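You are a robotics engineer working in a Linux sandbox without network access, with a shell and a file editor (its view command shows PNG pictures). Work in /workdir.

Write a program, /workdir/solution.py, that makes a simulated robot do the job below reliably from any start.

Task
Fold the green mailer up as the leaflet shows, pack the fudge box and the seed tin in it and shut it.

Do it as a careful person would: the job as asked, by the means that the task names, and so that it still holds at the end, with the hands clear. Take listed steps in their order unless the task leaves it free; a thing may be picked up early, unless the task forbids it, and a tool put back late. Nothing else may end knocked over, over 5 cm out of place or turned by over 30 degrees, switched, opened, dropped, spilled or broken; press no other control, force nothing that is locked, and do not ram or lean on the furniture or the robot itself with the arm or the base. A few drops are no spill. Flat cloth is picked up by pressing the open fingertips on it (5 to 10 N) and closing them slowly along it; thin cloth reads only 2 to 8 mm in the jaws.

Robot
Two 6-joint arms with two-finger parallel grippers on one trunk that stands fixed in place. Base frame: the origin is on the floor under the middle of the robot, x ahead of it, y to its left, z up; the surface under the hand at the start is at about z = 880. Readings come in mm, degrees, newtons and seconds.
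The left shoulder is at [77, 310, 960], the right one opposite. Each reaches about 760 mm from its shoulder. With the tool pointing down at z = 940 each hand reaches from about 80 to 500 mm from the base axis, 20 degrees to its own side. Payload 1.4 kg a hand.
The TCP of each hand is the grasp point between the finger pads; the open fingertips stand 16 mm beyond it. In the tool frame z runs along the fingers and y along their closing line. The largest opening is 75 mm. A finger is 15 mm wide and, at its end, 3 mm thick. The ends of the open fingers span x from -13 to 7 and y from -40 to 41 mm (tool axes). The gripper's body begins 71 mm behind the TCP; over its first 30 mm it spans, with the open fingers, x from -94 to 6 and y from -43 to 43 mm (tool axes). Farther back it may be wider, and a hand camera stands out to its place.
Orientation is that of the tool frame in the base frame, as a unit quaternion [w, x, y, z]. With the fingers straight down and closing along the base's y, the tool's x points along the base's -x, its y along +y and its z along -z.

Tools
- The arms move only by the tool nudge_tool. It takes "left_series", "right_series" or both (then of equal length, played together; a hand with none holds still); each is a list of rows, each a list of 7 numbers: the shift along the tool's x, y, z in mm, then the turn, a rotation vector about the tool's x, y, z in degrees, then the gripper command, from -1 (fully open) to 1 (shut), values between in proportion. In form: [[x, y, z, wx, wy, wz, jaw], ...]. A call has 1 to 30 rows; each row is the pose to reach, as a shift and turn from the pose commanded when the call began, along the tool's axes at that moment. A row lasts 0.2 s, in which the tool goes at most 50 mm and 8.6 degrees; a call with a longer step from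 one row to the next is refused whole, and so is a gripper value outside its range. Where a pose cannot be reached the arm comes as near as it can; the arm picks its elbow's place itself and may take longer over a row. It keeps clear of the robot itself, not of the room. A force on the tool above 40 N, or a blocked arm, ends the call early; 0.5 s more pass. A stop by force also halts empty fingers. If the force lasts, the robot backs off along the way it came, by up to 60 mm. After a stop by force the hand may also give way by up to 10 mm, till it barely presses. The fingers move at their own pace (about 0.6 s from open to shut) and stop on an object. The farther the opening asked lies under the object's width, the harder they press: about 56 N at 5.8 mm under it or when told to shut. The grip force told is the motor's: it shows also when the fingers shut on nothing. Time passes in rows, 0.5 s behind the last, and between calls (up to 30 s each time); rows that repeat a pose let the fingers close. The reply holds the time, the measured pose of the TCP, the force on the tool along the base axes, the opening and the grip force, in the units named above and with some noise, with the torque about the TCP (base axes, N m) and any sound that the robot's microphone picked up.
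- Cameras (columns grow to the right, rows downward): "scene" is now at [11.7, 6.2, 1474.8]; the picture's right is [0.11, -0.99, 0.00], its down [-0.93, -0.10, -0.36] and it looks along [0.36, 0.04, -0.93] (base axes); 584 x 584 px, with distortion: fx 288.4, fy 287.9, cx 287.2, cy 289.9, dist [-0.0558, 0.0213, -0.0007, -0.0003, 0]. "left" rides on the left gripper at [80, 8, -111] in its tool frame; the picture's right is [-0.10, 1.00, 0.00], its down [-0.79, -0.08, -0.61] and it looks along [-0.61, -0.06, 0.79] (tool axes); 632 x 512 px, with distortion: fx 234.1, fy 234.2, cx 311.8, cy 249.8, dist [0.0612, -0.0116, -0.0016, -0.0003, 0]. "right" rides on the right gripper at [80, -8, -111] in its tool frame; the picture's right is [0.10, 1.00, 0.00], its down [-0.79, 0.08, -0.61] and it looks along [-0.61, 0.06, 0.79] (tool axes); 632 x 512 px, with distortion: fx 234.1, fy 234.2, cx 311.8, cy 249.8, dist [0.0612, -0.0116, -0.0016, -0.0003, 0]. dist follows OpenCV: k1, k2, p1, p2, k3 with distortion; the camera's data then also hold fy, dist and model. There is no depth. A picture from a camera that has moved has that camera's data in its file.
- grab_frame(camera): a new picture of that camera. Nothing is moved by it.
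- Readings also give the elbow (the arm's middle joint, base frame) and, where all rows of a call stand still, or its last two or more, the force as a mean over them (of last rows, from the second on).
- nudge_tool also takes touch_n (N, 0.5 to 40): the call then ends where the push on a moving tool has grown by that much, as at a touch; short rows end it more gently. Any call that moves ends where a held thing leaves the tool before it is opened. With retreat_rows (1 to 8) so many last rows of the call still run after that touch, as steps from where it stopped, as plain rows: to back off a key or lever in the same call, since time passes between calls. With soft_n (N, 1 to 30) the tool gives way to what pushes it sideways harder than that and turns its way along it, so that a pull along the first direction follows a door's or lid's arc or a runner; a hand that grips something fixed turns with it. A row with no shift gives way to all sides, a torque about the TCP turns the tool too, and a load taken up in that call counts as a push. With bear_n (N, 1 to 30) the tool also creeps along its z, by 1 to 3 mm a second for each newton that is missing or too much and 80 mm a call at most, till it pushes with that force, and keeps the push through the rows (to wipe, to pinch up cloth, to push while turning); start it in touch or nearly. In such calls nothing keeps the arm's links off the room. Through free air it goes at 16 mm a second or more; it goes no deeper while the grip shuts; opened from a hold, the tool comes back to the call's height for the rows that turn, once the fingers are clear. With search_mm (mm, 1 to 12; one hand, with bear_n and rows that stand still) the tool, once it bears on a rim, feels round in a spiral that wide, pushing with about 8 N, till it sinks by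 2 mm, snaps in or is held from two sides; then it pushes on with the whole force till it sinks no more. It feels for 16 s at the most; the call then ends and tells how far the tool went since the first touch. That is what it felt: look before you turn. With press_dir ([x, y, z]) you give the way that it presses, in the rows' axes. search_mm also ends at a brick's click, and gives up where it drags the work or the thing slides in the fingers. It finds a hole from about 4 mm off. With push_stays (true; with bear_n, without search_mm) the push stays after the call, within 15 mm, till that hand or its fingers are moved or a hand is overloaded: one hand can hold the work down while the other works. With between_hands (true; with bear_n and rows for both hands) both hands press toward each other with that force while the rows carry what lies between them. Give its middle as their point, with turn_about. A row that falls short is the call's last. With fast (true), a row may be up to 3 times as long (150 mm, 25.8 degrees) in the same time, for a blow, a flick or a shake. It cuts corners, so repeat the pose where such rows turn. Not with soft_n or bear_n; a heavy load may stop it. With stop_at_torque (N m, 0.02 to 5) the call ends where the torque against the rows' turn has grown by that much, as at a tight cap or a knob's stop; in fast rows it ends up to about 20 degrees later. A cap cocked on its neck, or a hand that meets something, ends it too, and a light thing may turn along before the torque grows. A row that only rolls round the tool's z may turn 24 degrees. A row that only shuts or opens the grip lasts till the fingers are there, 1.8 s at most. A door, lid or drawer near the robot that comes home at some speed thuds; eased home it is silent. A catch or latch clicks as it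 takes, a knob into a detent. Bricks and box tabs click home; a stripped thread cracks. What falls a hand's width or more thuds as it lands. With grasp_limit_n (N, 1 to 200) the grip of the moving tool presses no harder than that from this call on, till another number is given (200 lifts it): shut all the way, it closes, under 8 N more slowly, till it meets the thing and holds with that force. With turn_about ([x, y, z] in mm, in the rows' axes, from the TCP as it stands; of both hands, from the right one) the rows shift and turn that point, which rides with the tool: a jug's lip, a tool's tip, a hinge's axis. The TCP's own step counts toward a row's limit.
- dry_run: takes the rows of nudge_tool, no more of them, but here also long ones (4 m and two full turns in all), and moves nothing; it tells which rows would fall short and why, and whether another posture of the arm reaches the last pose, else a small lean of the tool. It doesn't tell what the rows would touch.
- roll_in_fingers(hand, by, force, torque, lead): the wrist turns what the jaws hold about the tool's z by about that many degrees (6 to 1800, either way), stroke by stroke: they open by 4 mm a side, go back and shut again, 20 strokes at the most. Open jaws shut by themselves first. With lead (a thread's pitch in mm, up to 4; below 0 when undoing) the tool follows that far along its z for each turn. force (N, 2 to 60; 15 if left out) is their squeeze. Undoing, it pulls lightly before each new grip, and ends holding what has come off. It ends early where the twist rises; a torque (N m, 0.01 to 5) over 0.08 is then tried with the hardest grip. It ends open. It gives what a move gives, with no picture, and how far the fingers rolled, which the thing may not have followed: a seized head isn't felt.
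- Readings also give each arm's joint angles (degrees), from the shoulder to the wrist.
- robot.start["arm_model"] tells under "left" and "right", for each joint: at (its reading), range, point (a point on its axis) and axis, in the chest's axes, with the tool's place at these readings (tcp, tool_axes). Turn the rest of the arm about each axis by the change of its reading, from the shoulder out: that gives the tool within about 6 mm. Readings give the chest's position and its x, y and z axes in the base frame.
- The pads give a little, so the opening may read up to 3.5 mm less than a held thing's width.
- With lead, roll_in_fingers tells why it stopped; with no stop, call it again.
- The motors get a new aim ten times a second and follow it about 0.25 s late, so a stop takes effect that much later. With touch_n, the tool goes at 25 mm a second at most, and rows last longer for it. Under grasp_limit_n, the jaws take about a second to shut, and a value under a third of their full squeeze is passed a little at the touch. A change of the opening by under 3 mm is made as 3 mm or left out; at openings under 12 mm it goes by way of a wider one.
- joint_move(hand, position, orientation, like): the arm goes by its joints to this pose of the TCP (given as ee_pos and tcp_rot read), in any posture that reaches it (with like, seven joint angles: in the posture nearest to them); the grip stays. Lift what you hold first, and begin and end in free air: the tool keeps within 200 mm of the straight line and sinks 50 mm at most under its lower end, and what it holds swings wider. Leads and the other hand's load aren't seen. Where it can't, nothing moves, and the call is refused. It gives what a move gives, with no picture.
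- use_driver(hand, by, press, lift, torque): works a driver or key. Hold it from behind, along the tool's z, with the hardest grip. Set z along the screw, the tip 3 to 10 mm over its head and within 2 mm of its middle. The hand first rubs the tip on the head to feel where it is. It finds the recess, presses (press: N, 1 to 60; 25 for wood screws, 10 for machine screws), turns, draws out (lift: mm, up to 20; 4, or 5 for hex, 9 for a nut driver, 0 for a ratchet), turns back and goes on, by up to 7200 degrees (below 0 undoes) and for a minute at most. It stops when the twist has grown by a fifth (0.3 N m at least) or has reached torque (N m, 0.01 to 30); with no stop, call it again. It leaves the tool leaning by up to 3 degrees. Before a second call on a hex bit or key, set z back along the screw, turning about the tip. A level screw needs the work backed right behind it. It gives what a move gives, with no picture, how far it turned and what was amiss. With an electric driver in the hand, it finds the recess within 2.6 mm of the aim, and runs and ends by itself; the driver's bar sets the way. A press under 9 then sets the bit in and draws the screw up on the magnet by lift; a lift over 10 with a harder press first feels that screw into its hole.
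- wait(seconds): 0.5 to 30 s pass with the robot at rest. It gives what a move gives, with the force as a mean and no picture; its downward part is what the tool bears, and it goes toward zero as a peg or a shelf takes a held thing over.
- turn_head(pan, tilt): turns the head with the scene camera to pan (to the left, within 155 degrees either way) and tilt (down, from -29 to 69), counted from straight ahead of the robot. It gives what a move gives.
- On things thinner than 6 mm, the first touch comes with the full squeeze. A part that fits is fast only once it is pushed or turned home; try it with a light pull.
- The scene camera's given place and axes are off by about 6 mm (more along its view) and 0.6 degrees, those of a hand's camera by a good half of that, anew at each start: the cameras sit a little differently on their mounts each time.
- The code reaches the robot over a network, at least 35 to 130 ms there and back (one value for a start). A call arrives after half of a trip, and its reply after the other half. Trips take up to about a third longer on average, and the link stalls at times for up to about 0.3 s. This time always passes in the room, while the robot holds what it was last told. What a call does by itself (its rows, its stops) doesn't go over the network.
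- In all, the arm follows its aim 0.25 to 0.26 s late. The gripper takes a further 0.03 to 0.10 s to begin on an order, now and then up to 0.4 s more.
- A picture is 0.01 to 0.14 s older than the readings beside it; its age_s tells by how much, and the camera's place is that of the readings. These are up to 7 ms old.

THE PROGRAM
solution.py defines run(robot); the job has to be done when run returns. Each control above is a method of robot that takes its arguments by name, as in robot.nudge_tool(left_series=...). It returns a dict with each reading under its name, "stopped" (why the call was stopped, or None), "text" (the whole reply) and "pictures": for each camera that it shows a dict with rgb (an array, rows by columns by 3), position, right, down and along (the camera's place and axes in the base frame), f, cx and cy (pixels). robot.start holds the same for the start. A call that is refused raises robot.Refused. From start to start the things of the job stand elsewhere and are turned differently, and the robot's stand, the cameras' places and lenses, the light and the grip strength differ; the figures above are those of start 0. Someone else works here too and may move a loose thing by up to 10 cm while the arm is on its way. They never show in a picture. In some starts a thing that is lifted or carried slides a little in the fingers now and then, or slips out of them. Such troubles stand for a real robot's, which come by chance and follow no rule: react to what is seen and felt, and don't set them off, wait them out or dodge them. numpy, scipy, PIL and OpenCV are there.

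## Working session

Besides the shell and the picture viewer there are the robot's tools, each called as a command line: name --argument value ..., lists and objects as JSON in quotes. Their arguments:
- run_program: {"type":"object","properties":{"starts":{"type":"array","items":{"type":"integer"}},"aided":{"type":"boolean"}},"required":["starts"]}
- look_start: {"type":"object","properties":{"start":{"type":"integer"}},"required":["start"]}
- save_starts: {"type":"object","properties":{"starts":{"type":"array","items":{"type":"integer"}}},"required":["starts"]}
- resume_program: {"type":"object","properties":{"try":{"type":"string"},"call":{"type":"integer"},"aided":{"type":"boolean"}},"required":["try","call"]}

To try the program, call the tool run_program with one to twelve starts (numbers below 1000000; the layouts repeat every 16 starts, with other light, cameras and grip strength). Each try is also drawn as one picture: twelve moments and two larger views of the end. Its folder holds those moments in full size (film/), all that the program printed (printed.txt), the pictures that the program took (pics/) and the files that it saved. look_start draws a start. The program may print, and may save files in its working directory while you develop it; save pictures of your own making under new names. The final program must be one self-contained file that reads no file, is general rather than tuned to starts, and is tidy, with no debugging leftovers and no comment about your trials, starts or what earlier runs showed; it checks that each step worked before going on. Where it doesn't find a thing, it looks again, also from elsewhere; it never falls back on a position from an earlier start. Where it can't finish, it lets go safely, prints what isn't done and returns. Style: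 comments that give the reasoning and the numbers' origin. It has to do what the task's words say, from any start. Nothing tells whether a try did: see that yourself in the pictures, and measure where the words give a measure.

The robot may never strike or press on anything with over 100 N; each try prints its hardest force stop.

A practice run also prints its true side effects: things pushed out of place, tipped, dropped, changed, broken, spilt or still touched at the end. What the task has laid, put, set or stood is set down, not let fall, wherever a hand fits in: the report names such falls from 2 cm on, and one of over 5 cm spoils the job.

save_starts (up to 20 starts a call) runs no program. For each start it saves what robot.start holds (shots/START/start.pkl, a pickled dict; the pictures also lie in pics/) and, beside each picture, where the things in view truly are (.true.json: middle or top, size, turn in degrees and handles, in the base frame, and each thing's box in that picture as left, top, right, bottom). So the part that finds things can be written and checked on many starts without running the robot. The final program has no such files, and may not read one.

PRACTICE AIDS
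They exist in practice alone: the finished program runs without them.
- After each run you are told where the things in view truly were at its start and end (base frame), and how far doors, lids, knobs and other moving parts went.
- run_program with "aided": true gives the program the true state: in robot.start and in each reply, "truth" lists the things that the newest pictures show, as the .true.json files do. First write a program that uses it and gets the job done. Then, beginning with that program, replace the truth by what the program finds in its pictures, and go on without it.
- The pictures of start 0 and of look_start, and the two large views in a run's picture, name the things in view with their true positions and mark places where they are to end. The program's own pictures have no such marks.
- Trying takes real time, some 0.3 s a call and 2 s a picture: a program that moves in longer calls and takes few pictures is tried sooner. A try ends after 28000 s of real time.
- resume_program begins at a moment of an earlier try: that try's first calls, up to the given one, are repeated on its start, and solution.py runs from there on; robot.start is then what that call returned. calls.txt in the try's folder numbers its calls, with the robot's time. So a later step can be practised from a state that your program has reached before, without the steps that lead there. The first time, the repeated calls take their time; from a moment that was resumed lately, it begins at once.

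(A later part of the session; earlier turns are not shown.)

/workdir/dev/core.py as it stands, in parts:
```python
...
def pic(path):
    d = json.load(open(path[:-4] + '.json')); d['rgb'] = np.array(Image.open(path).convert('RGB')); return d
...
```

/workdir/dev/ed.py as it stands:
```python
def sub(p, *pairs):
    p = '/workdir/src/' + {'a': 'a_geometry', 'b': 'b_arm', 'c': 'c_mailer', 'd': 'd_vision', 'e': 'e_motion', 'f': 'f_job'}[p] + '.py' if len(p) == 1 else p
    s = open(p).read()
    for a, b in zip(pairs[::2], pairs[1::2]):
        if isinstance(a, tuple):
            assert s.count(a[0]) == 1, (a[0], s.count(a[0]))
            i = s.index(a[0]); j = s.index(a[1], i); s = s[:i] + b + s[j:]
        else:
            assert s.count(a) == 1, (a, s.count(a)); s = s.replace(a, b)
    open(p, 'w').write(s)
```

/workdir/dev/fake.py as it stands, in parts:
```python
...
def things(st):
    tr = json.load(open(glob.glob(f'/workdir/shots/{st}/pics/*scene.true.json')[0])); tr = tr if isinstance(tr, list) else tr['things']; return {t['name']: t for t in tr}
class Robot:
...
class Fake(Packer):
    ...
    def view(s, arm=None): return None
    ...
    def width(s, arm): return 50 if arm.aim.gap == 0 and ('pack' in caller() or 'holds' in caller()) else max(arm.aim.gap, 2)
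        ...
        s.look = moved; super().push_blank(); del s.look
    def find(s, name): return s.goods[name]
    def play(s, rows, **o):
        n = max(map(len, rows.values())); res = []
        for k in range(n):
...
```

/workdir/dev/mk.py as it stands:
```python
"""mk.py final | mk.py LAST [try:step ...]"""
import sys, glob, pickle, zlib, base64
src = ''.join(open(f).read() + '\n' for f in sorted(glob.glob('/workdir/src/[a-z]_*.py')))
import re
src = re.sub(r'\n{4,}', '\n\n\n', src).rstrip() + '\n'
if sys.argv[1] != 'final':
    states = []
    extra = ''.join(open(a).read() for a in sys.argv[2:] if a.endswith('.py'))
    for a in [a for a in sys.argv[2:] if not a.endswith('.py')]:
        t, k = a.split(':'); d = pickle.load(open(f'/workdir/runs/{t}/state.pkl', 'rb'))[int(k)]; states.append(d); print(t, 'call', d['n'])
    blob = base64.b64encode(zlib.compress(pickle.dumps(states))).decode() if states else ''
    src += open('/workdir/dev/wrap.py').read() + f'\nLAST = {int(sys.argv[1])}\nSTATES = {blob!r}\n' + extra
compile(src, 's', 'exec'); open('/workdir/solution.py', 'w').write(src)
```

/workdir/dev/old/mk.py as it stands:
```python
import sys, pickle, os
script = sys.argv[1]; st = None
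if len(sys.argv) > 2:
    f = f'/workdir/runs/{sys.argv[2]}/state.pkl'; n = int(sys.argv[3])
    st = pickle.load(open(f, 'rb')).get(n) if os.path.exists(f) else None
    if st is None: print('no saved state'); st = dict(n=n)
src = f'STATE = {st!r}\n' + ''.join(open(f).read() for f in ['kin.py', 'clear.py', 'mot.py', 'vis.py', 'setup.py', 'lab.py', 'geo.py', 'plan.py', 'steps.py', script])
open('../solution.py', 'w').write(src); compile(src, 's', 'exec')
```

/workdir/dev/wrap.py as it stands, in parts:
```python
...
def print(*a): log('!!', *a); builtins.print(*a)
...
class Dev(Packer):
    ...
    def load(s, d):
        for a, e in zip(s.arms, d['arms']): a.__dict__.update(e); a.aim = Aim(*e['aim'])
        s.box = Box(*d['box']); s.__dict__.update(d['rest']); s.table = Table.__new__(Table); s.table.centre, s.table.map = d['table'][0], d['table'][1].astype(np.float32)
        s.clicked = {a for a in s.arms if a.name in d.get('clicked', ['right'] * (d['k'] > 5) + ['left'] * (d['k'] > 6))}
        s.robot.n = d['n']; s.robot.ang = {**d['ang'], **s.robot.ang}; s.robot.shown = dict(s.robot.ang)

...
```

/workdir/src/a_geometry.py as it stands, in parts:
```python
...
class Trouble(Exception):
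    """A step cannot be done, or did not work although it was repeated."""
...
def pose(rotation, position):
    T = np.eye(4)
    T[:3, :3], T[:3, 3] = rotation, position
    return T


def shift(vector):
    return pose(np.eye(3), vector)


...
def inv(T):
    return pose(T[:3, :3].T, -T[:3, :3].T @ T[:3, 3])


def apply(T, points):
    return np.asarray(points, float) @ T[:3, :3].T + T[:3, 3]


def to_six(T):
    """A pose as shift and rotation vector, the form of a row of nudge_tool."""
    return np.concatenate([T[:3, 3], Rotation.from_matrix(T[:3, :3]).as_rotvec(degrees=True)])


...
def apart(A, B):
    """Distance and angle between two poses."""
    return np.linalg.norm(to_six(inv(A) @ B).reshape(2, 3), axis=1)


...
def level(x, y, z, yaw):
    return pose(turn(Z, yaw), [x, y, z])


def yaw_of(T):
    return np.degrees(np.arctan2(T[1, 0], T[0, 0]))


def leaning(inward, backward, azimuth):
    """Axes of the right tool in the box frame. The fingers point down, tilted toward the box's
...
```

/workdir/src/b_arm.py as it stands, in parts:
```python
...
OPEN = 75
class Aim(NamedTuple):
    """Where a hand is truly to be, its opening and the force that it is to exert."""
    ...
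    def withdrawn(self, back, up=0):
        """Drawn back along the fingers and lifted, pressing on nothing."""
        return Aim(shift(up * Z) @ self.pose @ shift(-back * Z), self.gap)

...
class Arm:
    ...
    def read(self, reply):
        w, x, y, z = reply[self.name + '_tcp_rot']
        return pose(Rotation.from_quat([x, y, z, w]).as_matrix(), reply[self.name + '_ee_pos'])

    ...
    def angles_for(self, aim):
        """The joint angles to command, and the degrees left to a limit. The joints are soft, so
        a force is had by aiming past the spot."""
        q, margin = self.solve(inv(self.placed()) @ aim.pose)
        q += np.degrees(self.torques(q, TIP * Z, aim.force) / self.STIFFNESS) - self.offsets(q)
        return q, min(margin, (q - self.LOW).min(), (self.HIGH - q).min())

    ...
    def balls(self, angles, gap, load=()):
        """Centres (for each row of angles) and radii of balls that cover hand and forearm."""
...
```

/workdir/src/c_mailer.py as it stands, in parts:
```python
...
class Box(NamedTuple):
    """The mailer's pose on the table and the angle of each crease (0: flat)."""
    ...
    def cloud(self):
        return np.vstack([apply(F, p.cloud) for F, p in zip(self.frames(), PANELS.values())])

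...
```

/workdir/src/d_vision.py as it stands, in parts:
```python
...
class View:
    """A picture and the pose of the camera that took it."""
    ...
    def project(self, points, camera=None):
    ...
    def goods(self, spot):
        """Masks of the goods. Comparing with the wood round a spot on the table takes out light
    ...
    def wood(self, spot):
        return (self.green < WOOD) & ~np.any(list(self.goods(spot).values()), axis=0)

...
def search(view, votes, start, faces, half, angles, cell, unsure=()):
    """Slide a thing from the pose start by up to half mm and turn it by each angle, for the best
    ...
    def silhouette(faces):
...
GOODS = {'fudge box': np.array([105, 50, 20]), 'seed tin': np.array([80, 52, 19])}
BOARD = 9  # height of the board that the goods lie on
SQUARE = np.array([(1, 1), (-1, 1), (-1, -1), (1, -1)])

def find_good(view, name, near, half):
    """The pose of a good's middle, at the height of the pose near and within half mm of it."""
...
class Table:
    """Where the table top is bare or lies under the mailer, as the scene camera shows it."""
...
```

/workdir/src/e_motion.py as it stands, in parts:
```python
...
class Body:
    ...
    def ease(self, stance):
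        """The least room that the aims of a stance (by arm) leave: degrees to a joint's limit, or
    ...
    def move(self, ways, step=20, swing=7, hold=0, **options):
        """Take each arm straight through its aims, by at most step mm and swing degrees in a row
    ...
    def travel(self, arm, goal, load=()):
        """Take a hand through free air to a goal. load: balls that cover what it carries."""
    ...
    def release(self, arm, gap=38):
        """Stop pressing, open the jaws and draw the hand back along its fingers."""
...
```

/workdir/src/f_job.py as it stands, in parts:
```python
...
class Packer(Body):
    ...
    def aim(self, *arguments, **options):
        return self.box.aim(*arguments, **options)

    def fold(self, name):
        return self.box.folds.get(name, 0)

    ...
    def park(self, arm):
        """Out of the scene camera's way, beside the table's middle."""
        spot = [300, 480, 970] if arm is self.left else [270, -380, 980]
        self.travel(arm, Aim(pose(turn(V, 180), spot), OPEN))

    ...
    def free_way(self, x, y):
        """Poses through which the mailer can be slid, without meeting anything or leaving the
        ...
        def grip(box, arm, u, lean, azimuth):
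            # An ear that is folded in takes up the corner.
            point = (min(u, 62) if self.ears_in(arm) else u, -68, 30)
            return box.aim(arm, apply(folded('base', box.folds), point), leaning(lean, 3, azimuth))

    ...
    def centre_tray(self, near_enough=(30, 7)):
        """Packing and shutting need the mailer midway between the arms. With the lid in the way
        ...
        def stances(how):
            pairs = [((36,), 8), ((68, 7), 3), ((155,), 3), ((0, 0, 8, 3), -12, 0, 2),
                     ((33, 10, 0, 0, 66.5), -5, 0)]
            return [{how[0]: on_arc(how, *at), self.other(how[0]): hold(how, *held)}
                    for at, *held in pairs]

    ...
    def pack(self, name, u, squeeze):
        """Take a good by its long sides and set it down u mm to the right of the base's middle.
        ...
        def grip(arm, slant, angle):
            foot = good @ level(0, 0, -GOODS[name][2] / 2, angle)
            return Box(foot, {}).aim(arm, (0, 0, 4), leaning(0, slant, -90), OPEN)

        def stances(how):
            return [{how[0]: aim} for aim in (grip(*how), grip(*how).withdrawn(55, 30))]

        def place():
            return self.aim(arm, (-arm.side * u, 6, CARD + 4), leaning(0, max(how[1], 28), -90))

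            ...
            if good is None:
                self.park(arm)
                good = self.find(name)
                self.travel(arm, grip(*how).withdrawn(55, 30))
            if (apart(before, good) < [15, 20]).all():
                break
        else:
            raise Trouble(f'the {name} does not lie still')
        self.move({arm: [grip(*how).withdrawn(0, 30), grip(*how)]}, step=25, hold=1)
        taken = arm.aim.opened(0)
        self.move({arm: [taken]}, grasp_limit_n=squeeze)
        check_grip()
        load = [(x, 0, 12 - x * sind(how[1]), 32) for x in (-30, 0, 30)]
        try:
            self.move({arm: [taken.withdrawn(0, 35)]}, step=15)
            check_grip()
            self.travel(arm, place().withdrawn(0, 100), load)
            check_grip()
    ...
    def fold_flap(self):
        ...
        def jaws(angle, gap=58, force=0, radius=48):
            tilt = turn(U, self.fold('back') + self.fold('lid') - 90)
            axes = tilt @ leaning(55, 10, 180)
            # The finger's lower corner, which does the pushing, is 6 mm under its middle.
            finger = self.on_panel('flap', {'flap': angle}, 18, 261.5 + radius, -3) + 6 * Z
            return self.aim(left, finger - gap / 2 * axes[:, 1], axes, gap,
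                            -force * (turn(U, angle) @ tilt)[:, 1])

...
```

View /tmp/v.png

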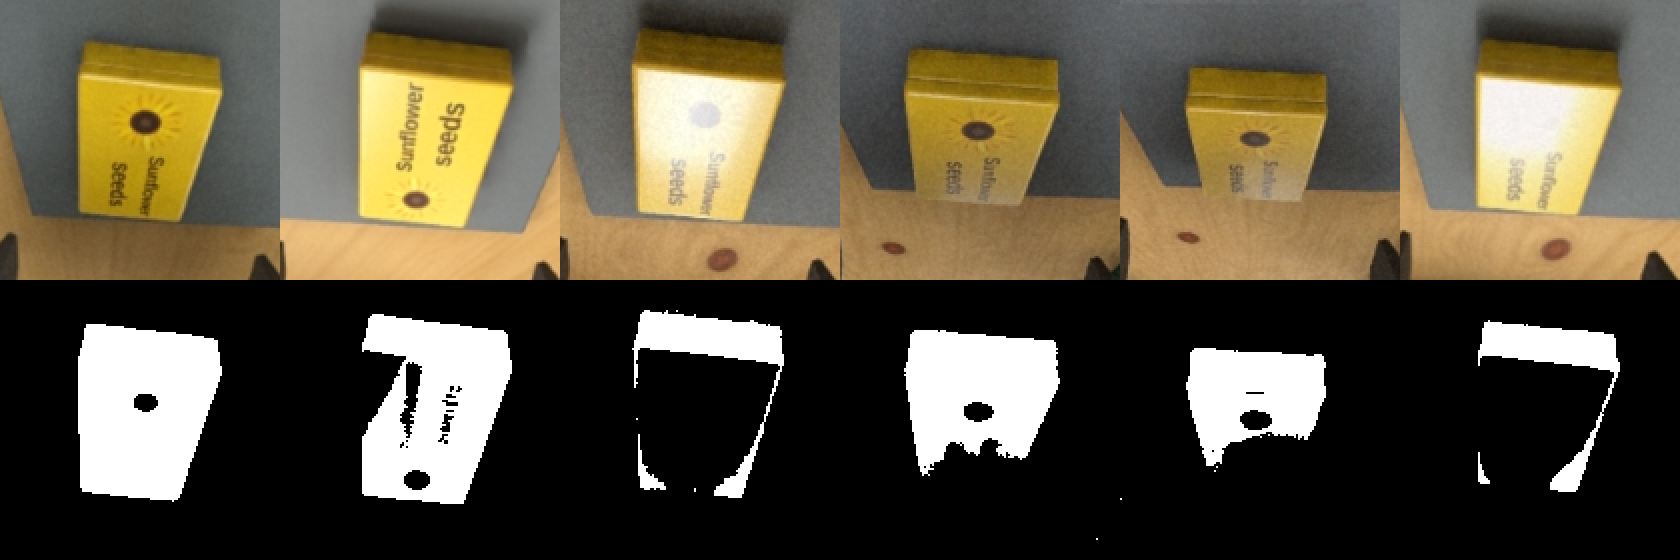

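```bash
cd /workdir/dev; export OMP_NUM_THREADS=1 OPENBLAS_NUM_THREADS=1; cp -r ../src old/src_077b; cat > fg3.py <<'E'
exec(open('fake.py').read().split("class Robot")[0])
import sys
def mkview(rgb,P,f,c,l):
    v=View(dict(rgb=rgb,right=U,down=V,along=Z,position=Z,f=f[0],fy=f[1],cx=c[0],cy=c[1],dist=l)); v.pose=P; return v
if not os.path.exists('scases.pkl'):
    out=[]
    for d in sorted(glob.glob('/workdir/runs/0[5-9]*_start*')):
        if not os.path.exists(d+'/state.pkl'): continue
        S=pickle.load(open(d+'/state.pkl','rb')); st=int(d.split('start')[1]); T=things(st%16)
        if 0 not in S or 'scene_error' not in S[0]['rest']: continue
        fs=[f for f in sorted(glob.glob(d+'/pics/*scene.png'))][2:3]
        if not fs or st in [o[1] for o in out]: continue
        v=View(pic(fs[0])); v.pose=v.pose@S[0]['rest']['scene_error']
        for n in GOODS: out.append((os.path.basename(d),st,n,v.rgb.astype(np.uint8),v.pose,v.focal,v.centre,v.lens,level(*T[n]['centre'],T[n]['yaw'])))
    pickle.dump(out,open('scases.pkl','wb'))
def one(c):
    d,k,n,*v,P=c; v=mkview(*v); scene=len(v.rgb)==584
    g=find_good(v,n,level(430,-50,P[2,3],0) if scene else P@level(8,-5,0,7),380 if scene else 120)
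    if g is None: return scene,n,d,k,None
    e=to_six(inv(P)@g)[[0,1,5]]; e[2]=(yaw_of(inv(P)@g)+90)%180-90; e[:2]=(inv(P)@g)[:2,3]
    return scene,n,d,k,e
C=pickle.load(open('hcases.pkl','rb'))+pickle.load(open('scases.pkl','rb'))
with Pool(2) as p: R=p.map(one,C)
for scene in (False,True):
    for n in GOODS:
        r=[x for x in R if x[:2]==(scene,n)]; E=np.array([x[4] for x in r if x[4] is not None])
        print('scene' if scene else 'hand',n,len(r),'median',np.median(abs(E),0),[x[2:] for x in r if x[4] is None or (abs(x[4])>[6,5,6]).any()])
E
python3 fg3.py
cat > e_.py <<'E'
from ed import sub
sub('d', ("        # The blurred rim of the board", "    def wood(self"), '''        # The blurred rim of the board has the carton's colour too, but it is thin.
        pale = binary_opening((bluish > 1.4) & (red > 0.42 * bluish), np.ones((3, 3)))
        yellow = (yellow > 1.45 * bluish) & (self.green < 0.03)
        # Glare makes the tin's lid as pale as the carton, but its sides stay yellow.
        blobs = cv2.connectedComponents(cv2.dilate((pale | yellow).astype(np.uint8), None))[1]
        glare = (np.bincount(blobs[yellow], minlength=blobs.max() + 1)
                 > 0.1 * np.bincount(blobs.ravel()))[blobs] & pale
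        return {'fudge box': pale & ~glare, 'seed tin': yellow | glare}

''',
"(1 on it, -1 beside it, either on its unsure faces).", "(1 on it, -1 beside it); its unsure faces count for less.",
"        template = shape + whole - cv2.dilate(whole, np.ones((11, 11)))", "        template = 0.6 * shape + 1.4 * whole - cv2.dilate(whole, np.ones((11, 11)))",
("    # The side faces may lie in deep shade", "    return found if score"), '''    *sides, top = [np.insert(SQUARE, axis, end, axis=1) * GOODS[name] / 2
                   for axis in range(3) for end in (-1, 1)]
    rough = search(view, votes, near, [top], half, np.arange(-90, 90, 10), 4, sides)[1]
    score, found = search(view, votes, rough, [top], 9, np.arange(-9, 10, 1.5), 1.5, sides)
''')
E
python3 e_.py; python3 fg3.py
```

```text
hand fudge box 19 median [1.7 0.8 0. ] [('077_start61', 282, array([ 1.8, 25.9, -1.5]))]
hand seed tin 22 median [1.6 1.5 0.8] [('076_start38', 269, None), ('077_start48', 276, array([-20.1,  -4. ,  -1.5])), ('077_start48', 280, array([-18.6,  -3.9,  -1.5])), ('077_start48', 282, array([-21.1,  -4. ,   5.5])), ('077_start48', 295, array([-17.7,  -2.3,   1. ])), ('077_start48', 297, array([-21.6,  -4. ,  -7. ])), ('077_start54', 285, None)]
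scene fudge box 44 median [1.6 1.9 0.5] [('066_start22', 22, array([ 6.5,  3.5, -1. ])), ('066_start27', 27, array([-1. ,  6.6, -0.5]))]
scene seed tin 44 median [1.5 1.3 1. ] []
hand fudge box 19 median [1.8 0.6 0. ] [('077_start61', 282, array([ 1.8, 25.9, -1.5]))]
hand seed tin 22 median [2.3 1.4 1. ] [('077_start48', 276, array([-20.1,  -4. ,  -1.5])), ('077_start48', 280, array([-17.6,  -3.8,  -6. ])), ('077_start48', 282, None), ('077_start48', 295, array([-17.7,  -2.3,   1. ])), ('077_start48', 297, array([-20.1,  -4. ,  -7. ]))]
scene fudge box 44 median [2.2 2.7 1. ] [('066_start22', 22, array([ 6.5,  3.5, -1. ])), ('066_start27', 27, array([-0.6,  8.7, -2. ])), ('066_start31', 31, array([-2.2,  5.9, -1. ])), ('076_start33', 33, array([6.9, 2.7, 1.5])), ('076_start40', 40, array([-2.9,  6.2, -1. ])), ('077_start48', 48, array([-4.9, -6.2,  1.5])), ('077_start54', 54, array([6.2, 2.1, 2. ]))]
scene seed tin 44 median [1.5 1.5 1.5] [('066_start27', 27, array([-2.6,  5.1,  0.5])), ('076_start32', 32, array([-2.2, -5.1,  0. ])), ('077_start48', 48, array([-0.7, -5. , -1. ]))]
```

```bash
cd /workdir/dev; export OMP_NUM_THREADS=1 OPENBLAS_NUM_THREADS=1; cat > e_.py <<'E'
from ed import sub
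sub('d', "def search(view, votes, start, faces, half, angles, cell, unsure=()):", "def search(view, votes, start, faces, half, angles, cell, sides=(), weights=(1, 0)):",
"(1 on it, -1 beside it); its unsure faces count for less.\n    Returns score and pose.", "(1 on it, -1 beside it). weights: how much the faces count,\n    and how much that which shows of the sides. Returns score and pose.",
"silhouette(unsure)", "silhouette(sides)",
"        template = 0.6 * shape + 1.4 * whole - cv2.dilate(whole, np.ones((11, 11)))", "        beside = cv2.dilate(whole, np.ones((11, 11))) - whole\n        template = weights[0] * shape + weights[1] * (whole - shape) - beside",
("    rough = search(view, votes, near, [top]", "    return found if score"), '''    # The carton's sides may lie in deep shade; a sheen on the tin's lid may look like wood.
    weights = (1, 0) if name == 'fudge box' else TW
    rough = search(view, votes, near, [top], half, np.arange(-90, 90, 10), 4, sides, weights)[1]
    score, found = search(view, votes, rough, [top], 9, np.arange(-9, 10, 1.5), 1.5, sides, weights)
''', "BOARD = 9 ", "TW = eval(__import__('os').environ.get('TW', '(0.5, 1)'))\nBOARD = 9 ")
E
python3 e_.py; for w in "(0.5,1)" "(0.7,1.5)" "(1,2)"; do echo $w; TW=$w python3 fg3.py | grep tin; done
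```

```text
(0.5,1)
hand seed tin 22 median [3.4 1.2 1.5] [('077_start48', 276, array([ 2.5, -5.3, -4.5])), ('077_start48', 280, array([ 4. , -5.2, -4.5])), ('077_start48', 282, array([ 5.2, -8.2, -7.5])), ('077_start48', 297, array([ 3. , -5.3, -4. ]))]
scene seed tin 44 median [3.3 4.1 1.5] [('059_start0', 0, array([-2.1, -7.6, -4.5])), ('059_start13', 13, array([ 3.2, -5.1, -2. ])), ('059_start4', 4, array([ 1.3, -6.1, -1.5])), ('062_start3', 3, array([-6.9, -3.6, -3. ])), ('066_start16', 16, array([-0.6, -8. , -4. ])), ('066_start19', 19, array([-7.9, -3.2,  4. ])), ('066_start20', 20, array([-0.6, -7.1,  0. ])), ('066_start22', 22, array([6.4, 3.2, 1.5])), ('066_start27', 27, array([-3.1,  8. , -0.5])), ('066_start29', 29, array([ 1.5, -6.3, -2. ])), ('066_start31', 31, array([-4.3,  5.6, -1. ])), ('076_start32', 32, array([-3.5, -9.2,  0. ])), ('076_start35', 35, array([-6.3,  0.5,  4. ])), ('076_start36', 36, array([ 2.7, -6.6, -1.5])), ('076_start38', 38, array([6.3, 2.2, 3. ])), ('076_start46', 46, array([ 4.4, -6. , -1. ])), ('077_start48', 48, array([-1. , -9.1,  3. ])), ('077_start52', 52, array([ 0.8, -7.6, -1.5])), ('077_start61', 61, array([ 1.5, -6.3, -2. ]))]
(0.7,1.5)
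hand seed tin 22 median [3.9 1.2 1.5] [('077_start48', 276, array([ 2.5, -5.3, -4.5])), ('077_start48', 278, array([ 6.4, -2.6,  0. ])), ('077_start48', 280, array([ 5.5, -5.1, -4.5])), ('077_start48', 282, None)]
scene seed tin 44 median [3.5 4.2 1.5] [('059_start0', 0, array([-3.5, -9.2,  0. ])), ('059_start13', 13, array([ 3.2, -5.1, -2. ])), ('059_start4', 4, array([ 0.8, -7.6, -1.5])), ('062_start12', 12, array([-1.5,  5.3, -0.5])), ('062_start3', 3, array([-6.9, -3.6, -3. ])), ('066_start16', 16, array([-1.1, -7.6, -3. ])), ('066_start19', 19, array([-7.9, -3.2,  4. ])), ('066_start20', 20, array([ 0.8, -7.6, -2.5])), ('066_start22', 22, array([6.4, 3.2, 1.5])), ('066_start27', 27, array([-4.1,  9.1, -0.5])), ('066_start29', 29, array([ 1.5, -6.3, -2. ])), ('066_start31', 31, array([-3.3,  6.7,  2. ])), ('076_start32', 32, array([-3.5, -9.2, -4.5])), ('076_start35', 35, array([-6.9, -0.9,  4. ])), ('076_start36', 36, array([ 2.7, -6.6, -1.5])), ('076_start38', 38, array([6.3, 2.2, 3. ])), ('076_start46', 46, array([ 5.4, -6.1, -1. ])), ('077_start48', 48, array([-1. , -9.1,  3. ])), ('077_start52', 52, array([ 2.3, -8. , -1.5])), ('077_start54', 54, array([6.3, 2.2, 3. ])), ('077_start55', 55, None), ('077_start61', 61, array([ 1.5, -6.3, -2. ]))]
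(1,2)
hand seed tin 22 median [3.7 1.2 1.5] [('077_start48', 278, array([ 6.4, -2.6,  0. ])), ('077_start48', 280, array([ 5.5, -5.1, -4.5])), ('077_start48', 282, None), ('077_start48', 297, None)]
scene seed tin 44 median [3.5 4.2 1.5] [('059_start0', 0, array([-3.5, -9.2,  0. ])), ('059_start13', 13, array([ 3.2, -5.1, -2. ])), ('059_start4', 4, array([ 0.8, -7.6, -1.5])), ('062_start12', 12, array([-1.5,  5.3, -0.5])), ('062_start3', 3, array([-6.9, -3.6, -3. ])), ('066_start16', 16, array([-1. , -9.1, -3. ])), ('066_start19', 19, array([-7.9, -3.2,  4. ])), ('066_start20', 20, array([ 0.8, -7.6, -2.5])), ('066_start22', 22, array([6.4, 3.2, 1.5])), ('066_start27', 27, array([-3.4,  9. , -0.5])), ('066_start29', 29, array([ 1.5, -6.3, -2. ])), ('066_start31', 31, array([-3.3,  6.7,  2. ])), ('076_start32', 32, array([-3.5, -9.2, -4.5])), ('076_start34', 34, array([-0.2, -5.4, -4. ])), ('076_start35', 35, array([-6.9, -0.9,  4. ])), ('076_start36', 36, array([ 2.7, -6.6, -1.5])), ('076_start38', 38, array([6.3, 2.2, 3. ])), ('076_start46', 46, array([ 5.1, -7.6, -2.5])), ('077_start48', 48, array([-1. , -9.1,  3. ])), ('077_start52', 52, array([ 1.8, -7.9, -1.5])), ('077_start54', 54, array([4.8, 1.9, 7.5])), ('077_start55', 55, array([ -30.5, -279.8,    0. ])), ('077_start61', 61, array([ 1.5, -6.3, -2. ]))]
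```

```bash
cd /workdir/dev; export OMP_NUM_THREADS=1 OPENBLAS_NUM_THREADS=1; cat > e_.py <<'E'
from ed import sub
sub('d', "TW = eval(__import__('os').environ.get('TW', '(0.5, 1)'))\n", "",
"    blot = int(6 * view.focal[0] / np.linalg.norm(near[:3, 3] - view.pose[:3, 3])) // 2 * 2 + 3\n",
"    pixel = np.linalg.norm(near[:3, 3] - view.pose[:3, 3]) / view.focal[0]\n    blot = int(6 / pixel) // 2 * 2 + 3\n",
("    # The carton's sides may lie", "    rough = search"), '''    # The sides may lie in deep shade, and from afar they are blurred. But seen from near by, a
    # sheen on the tin's lid may look like wood, so then its sides count for more.
    weights = (0.5, 1) if name == 'seed tin' and pixel < 1.5 else (1, 0)
''')
E
python3 e_.py; python3 fg3.py; cat > pk2.py <<'E'
import sys; sys.argv=sys.argv[:1]
exec(open('fake.py').read().split("LIMIT = 8")[0]); OUT=['']
p=Fake(Robot(0)); left,right=p.arms
F={'front':90,'back':90}
for s in ('left','right'): F.update({f'{s} front ear':90,f'{s} back ear':90,f'{s} outer wall':90,f'{s} wall top':80,f'{s} inner wall':99})
def one(st):
  T=things(st); out=[]
  for n in GOODS:
    good=level(*T[n]['centre'],T[n]['yaw']); o=f'{st} {n[:5]}'
    for site in ((372,40,-90),(380,70,-90),(380,100,-85),(380,130,-80)):
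        p.box=Box(level(*site[:2],740,site[2]),F); tree=cKDTree(p.box.cloud()); res=[]
        for arm,slant,angle in product(p.arms[::-1],(28,40,14,0),(90,-90)):
            g=Box(good@level(0,0,-GOODS[n][2]/2,angle),{}).aim(arm,(0,0,4),leaning(0,slant,-90),OPEN)
            A=[g,g.withdrawn(0,30),g.withdrawn(55,30)]; e=min(p.ease({arm:a}) for a in A); c=99
            for a in A:
                (C,),R=arm.balls(arm.angles_for(a)[0],a.gap); c=min(c,(tree.query(C)[0]-R).min())
            res.append((min(e,c-5,10),-len(res),f'{arm.name[0]}{slant} e{e:.0f} c{c:.0f}'))
        o+=' | '+max(res)[2].ljust(14)
    out.append(o)
  return '\n'.join(out)
with Pool(2) as P:
    for o in P.imap(one,range(16)): print(o)
E
python3 pk2.py
```

```text
hand fudge box 19 median [1.7 0.8 0. ] [('077_start61', 282, array([ 1.8, 25.9, -1.5]))]
hand seed tin 22 median [3.4 1.2 1.5] [('077_start48', 276, array([ 2.5, -5.3, -4.5])), ('077_start48', 280, array([ 4. , -5.2, -4.5])), ('077_start48', 282, array([ 5.2, -8.2, -7.5])), ('077_start48', 297, array([ 3. , -5.3, -4. ]))]
scene fudge box 44 median [1.6 1.9 0.5] [('066_start22', 22, array([ 6.5,  3.5, -1. ])), ('066_start27', 27, array([-1. ,  6.6, -0.5]))]
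scene seed tin 44 median [1.5 1.3 1. ] []
0 fudge | r28 e18 c76    | r28 e18 c99    | r28 e18 c99    | r28 e18 c99   
0 seed  | r40 e9 c99     | r40 e9 c99     | r40 e9 c99     | r40 e9 c99    
1 fudge | r0 e17 c-4     | r14 e26 c13    | r28 e33 c34    | r28 e33 c61   
1 seed  | r28 e33 c26    | r28 e33 c53    | r28 e33 c77    | r28 e33 c99   
2 fudge | r28 e39 c99    | r28 e39 c99    | r28 e39 c99    | r28 e39 c99   
2 seed  | r28 e38 c99    | r28 e38 c99    | r28 e38 c99    | r28 e38 c99   
3 fudge | r28 e41 c78    | r28 e41 c99    | r28 e41 c99    | r28 e41 c99   
3 seed  | r0 e16 c31     | r14 e23 c24    | r28 e27 c27    | r28 e27 c66   
4 fudge | r28 e55 c99    | r28 e55 c99    | r28 e55 c99    | r28 e55 c99   
4 seed  | r28 e54 c99    | r28 e54 c99    | r28 e54 c99    | r28 e54 c99   
5 fudge | r0 e11 c99     | r0 e11 c99     | r0 e11 c99     | r0 e11 c99    
5 seed  | r14 e41 c68    | r14 e41 c94    | r14 e41 c99    | r14 e41 c99   
6 fudge | r14 e25 c42    | r28 e27 c29    | r28 e27 c66    | r28 e27 c99   
6 seed  | r28 e20 c57    | r28 e20 c81    | r28 e20 c99    | r28 e20 c99   
7 fudge | r40 e26 c-15   | r40 e26 c1     | r40 e26 c17    | r40 e26 c19   
7 seed  | r28 e16 c41    | r28 e16 c69    | r28 e16 c97    | r28 e16 c99   
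8 fudge | r28 e55 c64    | r28 e55 c93    | r28 e55 c99    | r28 e55 c99   
8 seed  | r0 e10 c13     | r0 e10 c23     | r28 e55 c28    | r28 e55 c65   
9 fudge | l0 e18 c5      | l0 e18 c-3     | l0 e18 c-8     | l0 e18 c-10   
9 seed  | l40 e25 c-12   | l40 e25 c-6    | l40 e25 c-13   | l40 e25 c-13  
10 fudge | r0 e16 c33     | r28 e56 c18    | r28 e56 c56    | r28 e56 c96   
10 seed  | r28 e45 c82    | r28 e45 c99    | r28 e45 c99    | r28 e45 c99   
11 fudge | r28 e32 c99    | r28 e32 c99    | r28 e32 c99    | r28 e32 c99   
11 seed  | r28 e52 c99    | r28 e52 c99    | r28 e52 c99    | r28 e52 c99   
12 fudge | r28 e29 c99    | r28 e29 c99    | r28 e29 c99    | r28 e29 c99   
12 seed  | r28 e47 c72    | r28 e47 c99    | r28 e47 c99    | r28 e47 c99   
13 fudge | r28 e18 c33    | r28 e18 c58    | r28 e18 c95    | r28 e18 c99   
13 seed  | r28 e33 c99    | r28 e33 c99    | r28 e33 c99    | r28 e33 c99   
14 fudge | r28 e55 c99    | r28 e55 c99    | r28 e55 c99    | r28 e55 c99   
14 seed  | r28 e55 c99    | r28 e55 c99    | r28 e55 c99    | r28 e55 c99   
15 fudge | r28 e23 c99    | r28 e23 c99    | r28 e23 c99    | r28 e23 c99   
15 seed  | r28 e54 c53    | r28 e54 c74    | r28 e54 c99    | r28 e54 c99   
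```

```bash
cd /workdir; for d in runs/07[67]_*; do echo "$(basename $d) $(awk '/^== 1/{p=1} /^== 3/{p=0} p' $d/log.txt | grep -E '^==|look .* stand_back|hold_front:.*<slide' | grep -v pinch | sed -E 's/^== ([0-9]).*/S\1/; s/.*stand_back.*err\[[^]]*\]//; s/.* (M\[[^]]*\][-0-9/]*).*/\1/; s/^\[.*//; s/ [0-9]+s$//; s/ (LI|LW|FR|[LR]FE)=[-0-9/]+//g' | tr '\n' ' ')"; done | cut -c1-220; cd dev;  export OMP_NUM_THREADS=1 OPENBLAS_NUM_THREADS=1; sed -i 's/axes = tilt @ leaning(55, 10, 180)/axes = tilt @ leaning(65, 10, 180)/' ../src/f_job.py; python3 sites.py 1,2 360,130,-90 332,129,-91 340,170,-86 390,130,-90 400,170,-90 360,100,-95 360,130,-80 360,130,-100 | cut -c1-200
```

```text
076_start32 S1 M[360 130 743]-90/1 M[359 128 742]-91 S2 S1 S1 
076_start33 S1 M[360 132 743]-90/1 M[358 129 742]-90 S2 S1 S1 
076_start34 S1 M[371 128 742]-89  S2 S1 S1 
076_start35 S1 M[320 134 742]-89 M[320 133 742]-90 S2 M[362 130 743]-90/1 M[361 129 742]-90 S1 S1 
076_start36 S1 
076_start37 S1 M[361 131 742]-90 M[362 131 742]-90 S2 S1 S1 
076_start38 S1 M[367 129 742]-92 M[366 129 742]-92 S2 S1 S1 
076_start39 S1 M[360 187 743]-90/1 M[360 186 741]-90 M[362 193 744]-90/2 M[361 191 742]-90 M[361 199 744]-90/2 M[359 196 742]-90 M[358 189 745]-90/2 M[357 187 742]-90 
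076_start40 S1 M[333 109 743]-91/1 M[333 107 742]-91 S2 M[358 160 745]-91/2 M[356 159 742]-91 S1 
076_start44 S1 M[362 129 742]-91 M[361 129 742]-91 S2 S1 S1 
076_start45 S1 M[361 152 742]-91 M[359 150 741]-91 S2 
076_start46 
077_start48 S1 M[358 132 743]-90/1 M[358 130 742]-90  TILT=0/0 BA=28/28 S2  BA=67/67 
077_start49 S1 M[360 131 742]-91 M[359 129 742]-91  TILT=0/0 BA=29/28 S2  BA=67/27 
077_start50 S1 M[367 128 742]-89 M[365 129 742]-89  TILT=0/0 BA=29/28 S2  BA=68/69 
077_start51 S1 M[330 180 743]-84/1 M[330 179 742]-84  TILT=0/0 BA=28/28 S2 M[359 132 742]-90   BA=69/69 
077_start52 S1 M[363 130 742]-88/1 M[361 130 742]-88  TILT=0/0 BA=29/28 S2  BA=68/68 
077_start53 S1 M[361 129 742]-90   TILT=0/0 BA=29/28 S2  BA=67/27 
077_start54 S1 M[368 127 741]-92 M[368 127 742]-92  TILT=0/0 BA=28/28 S2  BA=66/67 
077_start55 S1 M[358 170 748]-85/6 M[355 165 745]-85/2  BA=29/28 S2  BA=66/67 
077_start56 S1 M[332 129 742]-91 M[332 129 741]-91  TILT=0/0 BA=29/28 S2 M[362 169 743]-86/1 M[362 169 742]-86  M[365 161 755]-87/12 M[362 157 752]-86/7  LBE=8/1 ROW=6/-0   LBE=7/1 ROW=6/-2 
077_start60 
077_start61 S1 M[363 153 742]-88 M[362 152 742]-88  TILT=0/0 BA=28/28 S2  BA=68/28 
077_start62 S1 M[364 129 743]-90/1 M[362 127 741]-90  TILT=0/0 BA=30/29 S2  BA=67/68 
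1 360,130,-90 {'right': (60, 'q4', 'approach:37'), 'left': (25, 'q5', 'raise_back:413')}
1 332,129,-91 {'right': (65, 'q4', 'raise_back:414'), 'left': (24, 'q5', 'raise_back:413')}
1 340,170,-86 {'right': (57, 'q4', 'approach:37'), 'left': (24, 'q5', 'raise_back:413')}
1 390,130,-90 {'right': (56, 'q4', 'raise_back:414'), 'left': (18, 'q0', 'approach:37')}
1 400,170,-90 {'right': (41, 'q0', 'raise_back:414'), 'left': (-2, 'q0', 'raise_back:409')}
1 360,100,-95 {'right': (65, 'q4', 'approach:37'), 'left': (25, 'q5', 'raise_back:413')}
1 360,130,-80 {'right': (52, 'q4', 'raise_back:414'), 'left': (27, 'q5', 'raise_back:413')}
1 360,130,-100 {'right': (67, 'q4', 'raise_back:414'), 'left': (0, 'q0', 'approach:37')}
2 360,130,-90 {'right': (55, 'q3', 'raise_back:408'), 'left': (22, 'q3', 'raise_back:409')}
2 332,129,-91 {'right': (47, 'q3', 'raise_back:408'), 'left': (20, 'q3', 'raise_back:413')}
2 340,170,-86 {'right': (61, 'q4', 'raise_back:414'), 'left': (8, 'q6', 'raise_back:409')}
2 390,130,-90 {'right': (58, 'q4', 'raise_back:414'), 'left': (23, 'q0', 'raise_back:409')}
2 400,170,-90 {'right': (57, 'q4', 'approach:37'), 'left': (2, 'q0', 'raise_back:409')}
2 360,100,-95 {'right': (46, 'q3', 'raise_back:414'), 'left': (23, 'q5', 'raise_back:409')}
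2 360,130,-80 {'right': (50, 'q4', 'raise_back:414'), 'left': (5, 'q3', 'raise_back:409')}
2 360,130,-100 {'right': (43, 'q3', 'raise_back:408'), 'left': (4, 'q0', 'raise_back:409')}
```

```bash
cd /workdir/dev; export OMP_NUM_THREADS=1 OPENBLAS_NUM_THREADS=1; cat > e_.py <<'E'
from ed import sub
sub('e',
"        rows = [Aim(poses[k], goal.gap) for k in np.searchsorted(way, stations)]\n",
"""        # The jaws do not close before they are clear of whatever they have let go.
        rows = [Aim(poses[k], goal.gap if way[k] > 1.5 else max(goal.gap, arm.aim.gap))
                for k in np.searchsorted(way, stations)]
""",
"        loose = Aim(arm.aim.pose, max(gap, arm.aim.gap))\n",
"        loose = Aim(arm.aim.pose, min(max(gap, arm.aim.gap, self.width(arm) + 12 * (arm.aim.gap == 0)),\n                                      OPEN))\n",
"    def choose(self, options", '''    def clear_of_mailer(self, arm, aim):
        (centres,), radii = arm.balls(arm.angles_for(aim)[0], aim.gap)
        return (cKDTree(self.box.cloud()).query(centres)[0] - radii).min() > 6

    def choose(self, options''')
sub('f',
"        self.table = None\n", "        self.table = None\n        self.goods = {}  # where each was seen last\n",
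"        guesses = [folds for k, folds", """        if 12 < self.fold('back') < 45:  # then the lid about balances the rest and may tip it up
            guesses.append({**self.box.folds, 'base': self.fold('back')})
        guesses = [folds for k, folds""",
"        self.table = Table(scene, self.box)\n", """        self.table = Table(scene, self.box)
        # Later the raised lid may hide them from the scene camera.
        self.goods = {name: self.find(name) for name in GOODS}
""",
"    def free_way(self, x, y):", "    def free_way(self, x, y, yaw=-90):",
"angle + dy / 8 - 90)", "yaw + angle + dy / 8)",
"            self.release(min(self.arms, key=self.width))\n", "            # Opened less, a finger would rub on the wall as that springs back, and lift it.\n            self.release(min(self.arms, key=self.width), 56)\n",
("    def centre_tray(self", "        def at_wall"), '''    def slide_tray(self, left_by=0, near_enough=(30, 7)):
        """Bring the tray left_by mm from its place midway between the arms. With the lid in the
        way of a grip, it is slid between the open fingers of both hands."""
''',
"self.free_way(372, 40)\n", "self.free_way(372, 40 + left_by, left_by / 8 - 90)\n",
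"        self.centre_tray((20, 4))", "        self.slide_tray(0, (20, 4))",
"        self.centre_tray()\n        start = min", "        self.slide_tray()\n        start = min",
("    def find(self, name):", "    def pack(self"), '''    def spot(self, view, name, near, half):
        """A good as the view shows it. With wood all round, it lies not on the board but lower."""
        def at_height(place, board):
            return shift((self.box.pose[2, 3] + board + GOODS[name][2] / 2 - place[2, 3]) * Z) @ place

        good = find_good(view, name, at_height(near, BOARD), half)
        if good is not None:
            around = apply(good, np.insert(SQUARE * GOODS[name][:2] * [0.3, 0.9], 2, -10, axis=1))
            columns, rows = view.project(around).T
            if map_coordinates(view.wood(good[:3, 3]), [rows, columns], order=0).all():
                return find_good(view, name, at_height(good, 0), 20)
        return good

    def find(self, name):
        """Look for a good with the scene camera: with the arms aside, and with the head turned."""
        for pan in (None, -30, 30, 0):
            if pan is not None:
                for arm in self.arms:
                    self.park(arm)
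                self.robot.turn_head(pan=pan, tilt=65)
            good = self.spot(self.view(), name, level(430, -50, 0, 0), 380)
            if good is not None:
                return good
        raise Trouble(f'the {name} is not to be seen')

''',
("        def stances(how):\n            return [{how[0]: aim}", "        def place():"), '''        def stances(how):
            aim = grip(*how)
            return [{how[0]: aim.withdrawn(*off)} for off in ((0, 0), (0, 35), (55, 30))]

        def best_grip():
            # The tray stands as far from the goods as the right hand can reach into it.
            for left_by in (60, 95):
                self.slide_tray(left_by, (25, 5))
                clear = [how for how in product(self.arms[::-1], (28, 40, 14, 0), (90, -90))
                         if all(self.clear_of_mailer(how[0], s[how[0]]) for s in stances(how))]
                with suppress(Trouble):
                    return self.choose(clear, stances)
            raise Trouble(f'the {name} lies out of reach')

''',
("        self.centre_tray()\n        self.park(self.right)", "        self.move({arm: [grip(*how).withdrawn(0, 30), grip"), '''        good = self.goods[name]
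        for _ in range(5):
            how = best_grip()
            arm = how[0]
            if arm is self.left:
                self.park(self.right)
            self.travel(arm, grip(*how).withdrawn(55, 30))
            before, good = good, self.spot(self.view(arm), name, good, 120)
            if good is None:
                self.park(arm)
                good = self.find(name)
                self.travel(arm, grip(*how).withdrawn(55, 30))
            if (apart(before, good) < [15, 20]).all():
                break
        else:
            raise Trouble(f'the {name} does not lie still')
        self.goods[name] = good
''')
E
python3 e_.py; head -30 ../src/a_geometry.py
```

```text
"""Fold the green roll-end mailer, pack the fudge box and the seed tin in it, and shut it.

The order is the leaflet's: front and back wall up, the four ears in, each side rolled over its
ears until the tabs click, the goods in, wings and tuck flap in, lid down.

The flat blank, whose shape is known, first serves to calibrate the arms and cameras. From then
on its outline is fitted in the pictures before every step (where does it lie?) and after it (did
the fold take?). Creases keep only about 55 % of a bend, so most are folded well past their goal.

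Units are mm, degrees and N. A pose is a 4 x 4 matrix. The box frame has its origin on the table
under the middle of the base, u to the right, v toward the lid and z up.
"""
import re
from itertools import product
from typing import NamedTuple

import cv2
import numpy as np
from scipy.ndimage import binary_opening, gaussian_filter, map_coordinates
from scipy.optimize import least_squares
from scipy.spatial import cKDTree
from scipy.spatial.transform import Rotation


class Trouble(Exception):
    """A step cannot be done, or did not work although it was repeated."""


# ---------------------------------------------------------------------------------- geometry
```

```bash
cd /workdir/dev; export OMP_NUM_THREADS=1 OPENBLAS_NUM_THREADS=1; cat > e_.py <<'E'
from ed import sub
sub('a', "import re\n", "import re\nfrom contextlib import suppress\n")
sub('f',
"{name: self.find(name) for name in GOODS}", "{name: self.spot(scene, name, GOODS_SIDE, 380) for name in GOODS}",
"self.spot(self.view(), name, level(430, -50, 0, 0), 380)", "self.spot(self.view(), name, GOODS_SIDE, 380)",
("            # The tray stands as far from the goods", "        def place():"), '''            while sites:
                self.slide_tray(sites[0], (25, 5))
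                clear = [how for how in product(self.arms[::-1], (28, 40, 14, 0), (90, -90))
                         if all(self.clear_of_mailer(how[0], s[how[0]]) for s in stances(how))]
                with suppress(Trouble):
                    return self.choose(clear, stances)
                sites.pop(0)
            raise Trouble(f'the {name} lies out of reach')

''',
"        good = self.goods[name]\n", """        # The tray stands well away from the goods: at most as far as the right hand reaches into it.
        sites = [60, 95]
        good = self.find(name) if self.goods[name] is None else self.goods[name]
""",
"""                good = self.find(name)
                self.travel(arm, grip(*how).withdrawn(55, 30))
            if (apart(before, good) < [15, 20]).all():
""", """                good = self.find(name)
            if (apart(before, good) < [15, 20]).all():
""",
"        self.move({arm: [grip(*how).withdrawn(0, 30), grip(*how)]}, step=25, hold=1)\n",
"        self.travel(arm, grip(*how).withdrawn(0, 45))\n        self.move({arm: [grip(*how)]}, step=15, hold=1)\n",
"((0, 0), (0, 35), (55, 30))", "((0, 0), (0, 45), (55, 30))")
sub('d', "SQUARE = np.array(", "GOODS_SIDE = level(430, -50, 0, 0)  # the middle of what the hands reach on the table\nSQUARE = np.array(")
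s=open('../src/f_job.py').read().replace('GOODS_SIDE','MIDDLE'); open('../src/f_job.py','w').write(s)
s=open('../src/d_vision.py').read().replace('GOODS_SIDE','MIDDLE'); open('../src/d_vision.py','w').write(s)
s=open('fake.py').read()
s=s.replace("    def find(s, name): return s.goods[name]\n","    def find(s, name): return s.goods[name]\n    def spot(s, v, name, near, half): return s.goods[name]\n"); open('fake.py','w').write(s)
s=open('sites.py').read().replace('centre_tray','slide_tray'); open('sites.py','w').write(s)
E
python3 e_.py; time python3 fake.py 0 1 2 3 4 5 6 7 8 10 11 12 13 14 15 | cut -c1-210
```

```text
#### 0   site1 [360. 130.] -90   site1 [375. 130.] -90   site1 [390. 130.] -90   site1 [372. 100.] -82   site1 [372.  40.] -90  t=382 cpu=21
#### 1   site1 [360. 130.] -90   site1 [375. 150.] -88   site1 [380. 150.] -88   site1 [390. 130.] -90   site1 [372. 100.] -82   site1 [372.  40.] -90  t=381 cpu=19
#### 2   site1 [360. 130.] -90   site1 [375. 130.] -90   site1 [390. 130.] -90   site1 [372. 100.] -82   site1 [372.  40.] -90  t=385 cpu=23
#### 3   site1 [320. 130.] -90   site1 [360. 130.] -90   site1 [375. 130.] -90   site1 [390. 130.] -90   site1 [372. 100.] -82   site1 [372.  40.] -90  t=404 cpu=20
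   slid out
   raise_back:414 {'rplate': 1}
   raise_back:420 {'rplate': -1}
#### 4   site1 [360. 130.] -90   site1 [375. 130.] -90   site1 [390. 130.] -90   site1 [372. 100.] -82   site1 [372.  40.] -90  t=381 cpu=20
#### 5   site1 [360. 130.] -90   site1 [375. 130.] -90   site1 [390. 130.] -90   site1 [372. 100.] -82   site1 [372.  40.] -90  t=403 cpu=19
   slid out
#### 6   site1 [360. 130.] -90   site1 [375. 130.] -90   site1 [390. 130.] -90   site1 [372. 100.] -82   site1 [372.  40.] -90  t=381 cpu=19
#### 7   site1 [360. 170.] -85   site1 [360. 130.] -90   site1 [375. 130.] -90   site1 [390. 130.] -90   site1 [372. 100.] -82   site1 [372.  40.] -90  t=393 cpu=17
   set_down:655<pack:687 {'rplate': 1}
#### 8   site1 [320. 130.] -90   site2 [360. 170.] -85   site1 [375. 170.] -85   site1 [380. 170.] -85   site1 [390. 130.] -90   site1 [372. 100.] -82   site1 [372.  40.] -90  t=407 cpu=24
   raise_back:414 {'rplate': 1}
   raise_back:420 {'rplate': -1}
   raise_back:415 {'lplate': -2}
#### 10   site1 [360. 150.] -88   site1 [375. 150.] -88   site1 [390. 150.] -88   site1 [390. 130.] -90   site1 [372. 100.] -82   site1 [372.  40.] -90  t=379 cpu=21
#### 11   site1 [360. 130.] -90   site1 [375. 130.] -90   site1 [390. 130.] -90   site1 [372. 100.] -82   site1 [372.  40.] -90  t=381 cpu=19
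#### 12   site1 [360. 130.] -90   site1 [375. 130.] -90   site1 [390. 130.] -90   site1 [372. 100.] -82   site1 [372.  40.] -90  t=382 cpu=18
#### 13   site1 [360. 150.] -88   site1 [375. 150.] -88   site1 [390. 150.] -88   site1 [390. 130.] -90   site1 [372. 100.] -82   site1 [372.  40.] -90  t=381 cpu=20
   raise_front:370 {'ljoint': 0}
   raise_front:371 {'arms': 1}
   raise_front:375 {'arms': -8}
   raise_front:377 {'arms': 1}
#### 14   site1 [360. 130.] -90   site1 [375. 130.] -90   site1 [390. 130.] -90   site1 [372. 100.] -82   site1 [372.  40.] -90  t=383 cpu=23
#### 15   site1 [360. 130.] -90   site1 [375. 130.] -90   site1 [390. 130.] -90   site1 [372. 100.] -82   site1 [372.  40.] -90  t=382 cpu=20
real	2m41.058s
user	5m2.320s
sys	0m0.358s
```

```bash
cd /workdir/dev; echo "GOES = 3" > g3x.py; python3 mk.py 10 g3x.py; cp -r ../src old/src_078
```

```text
(no output)
```

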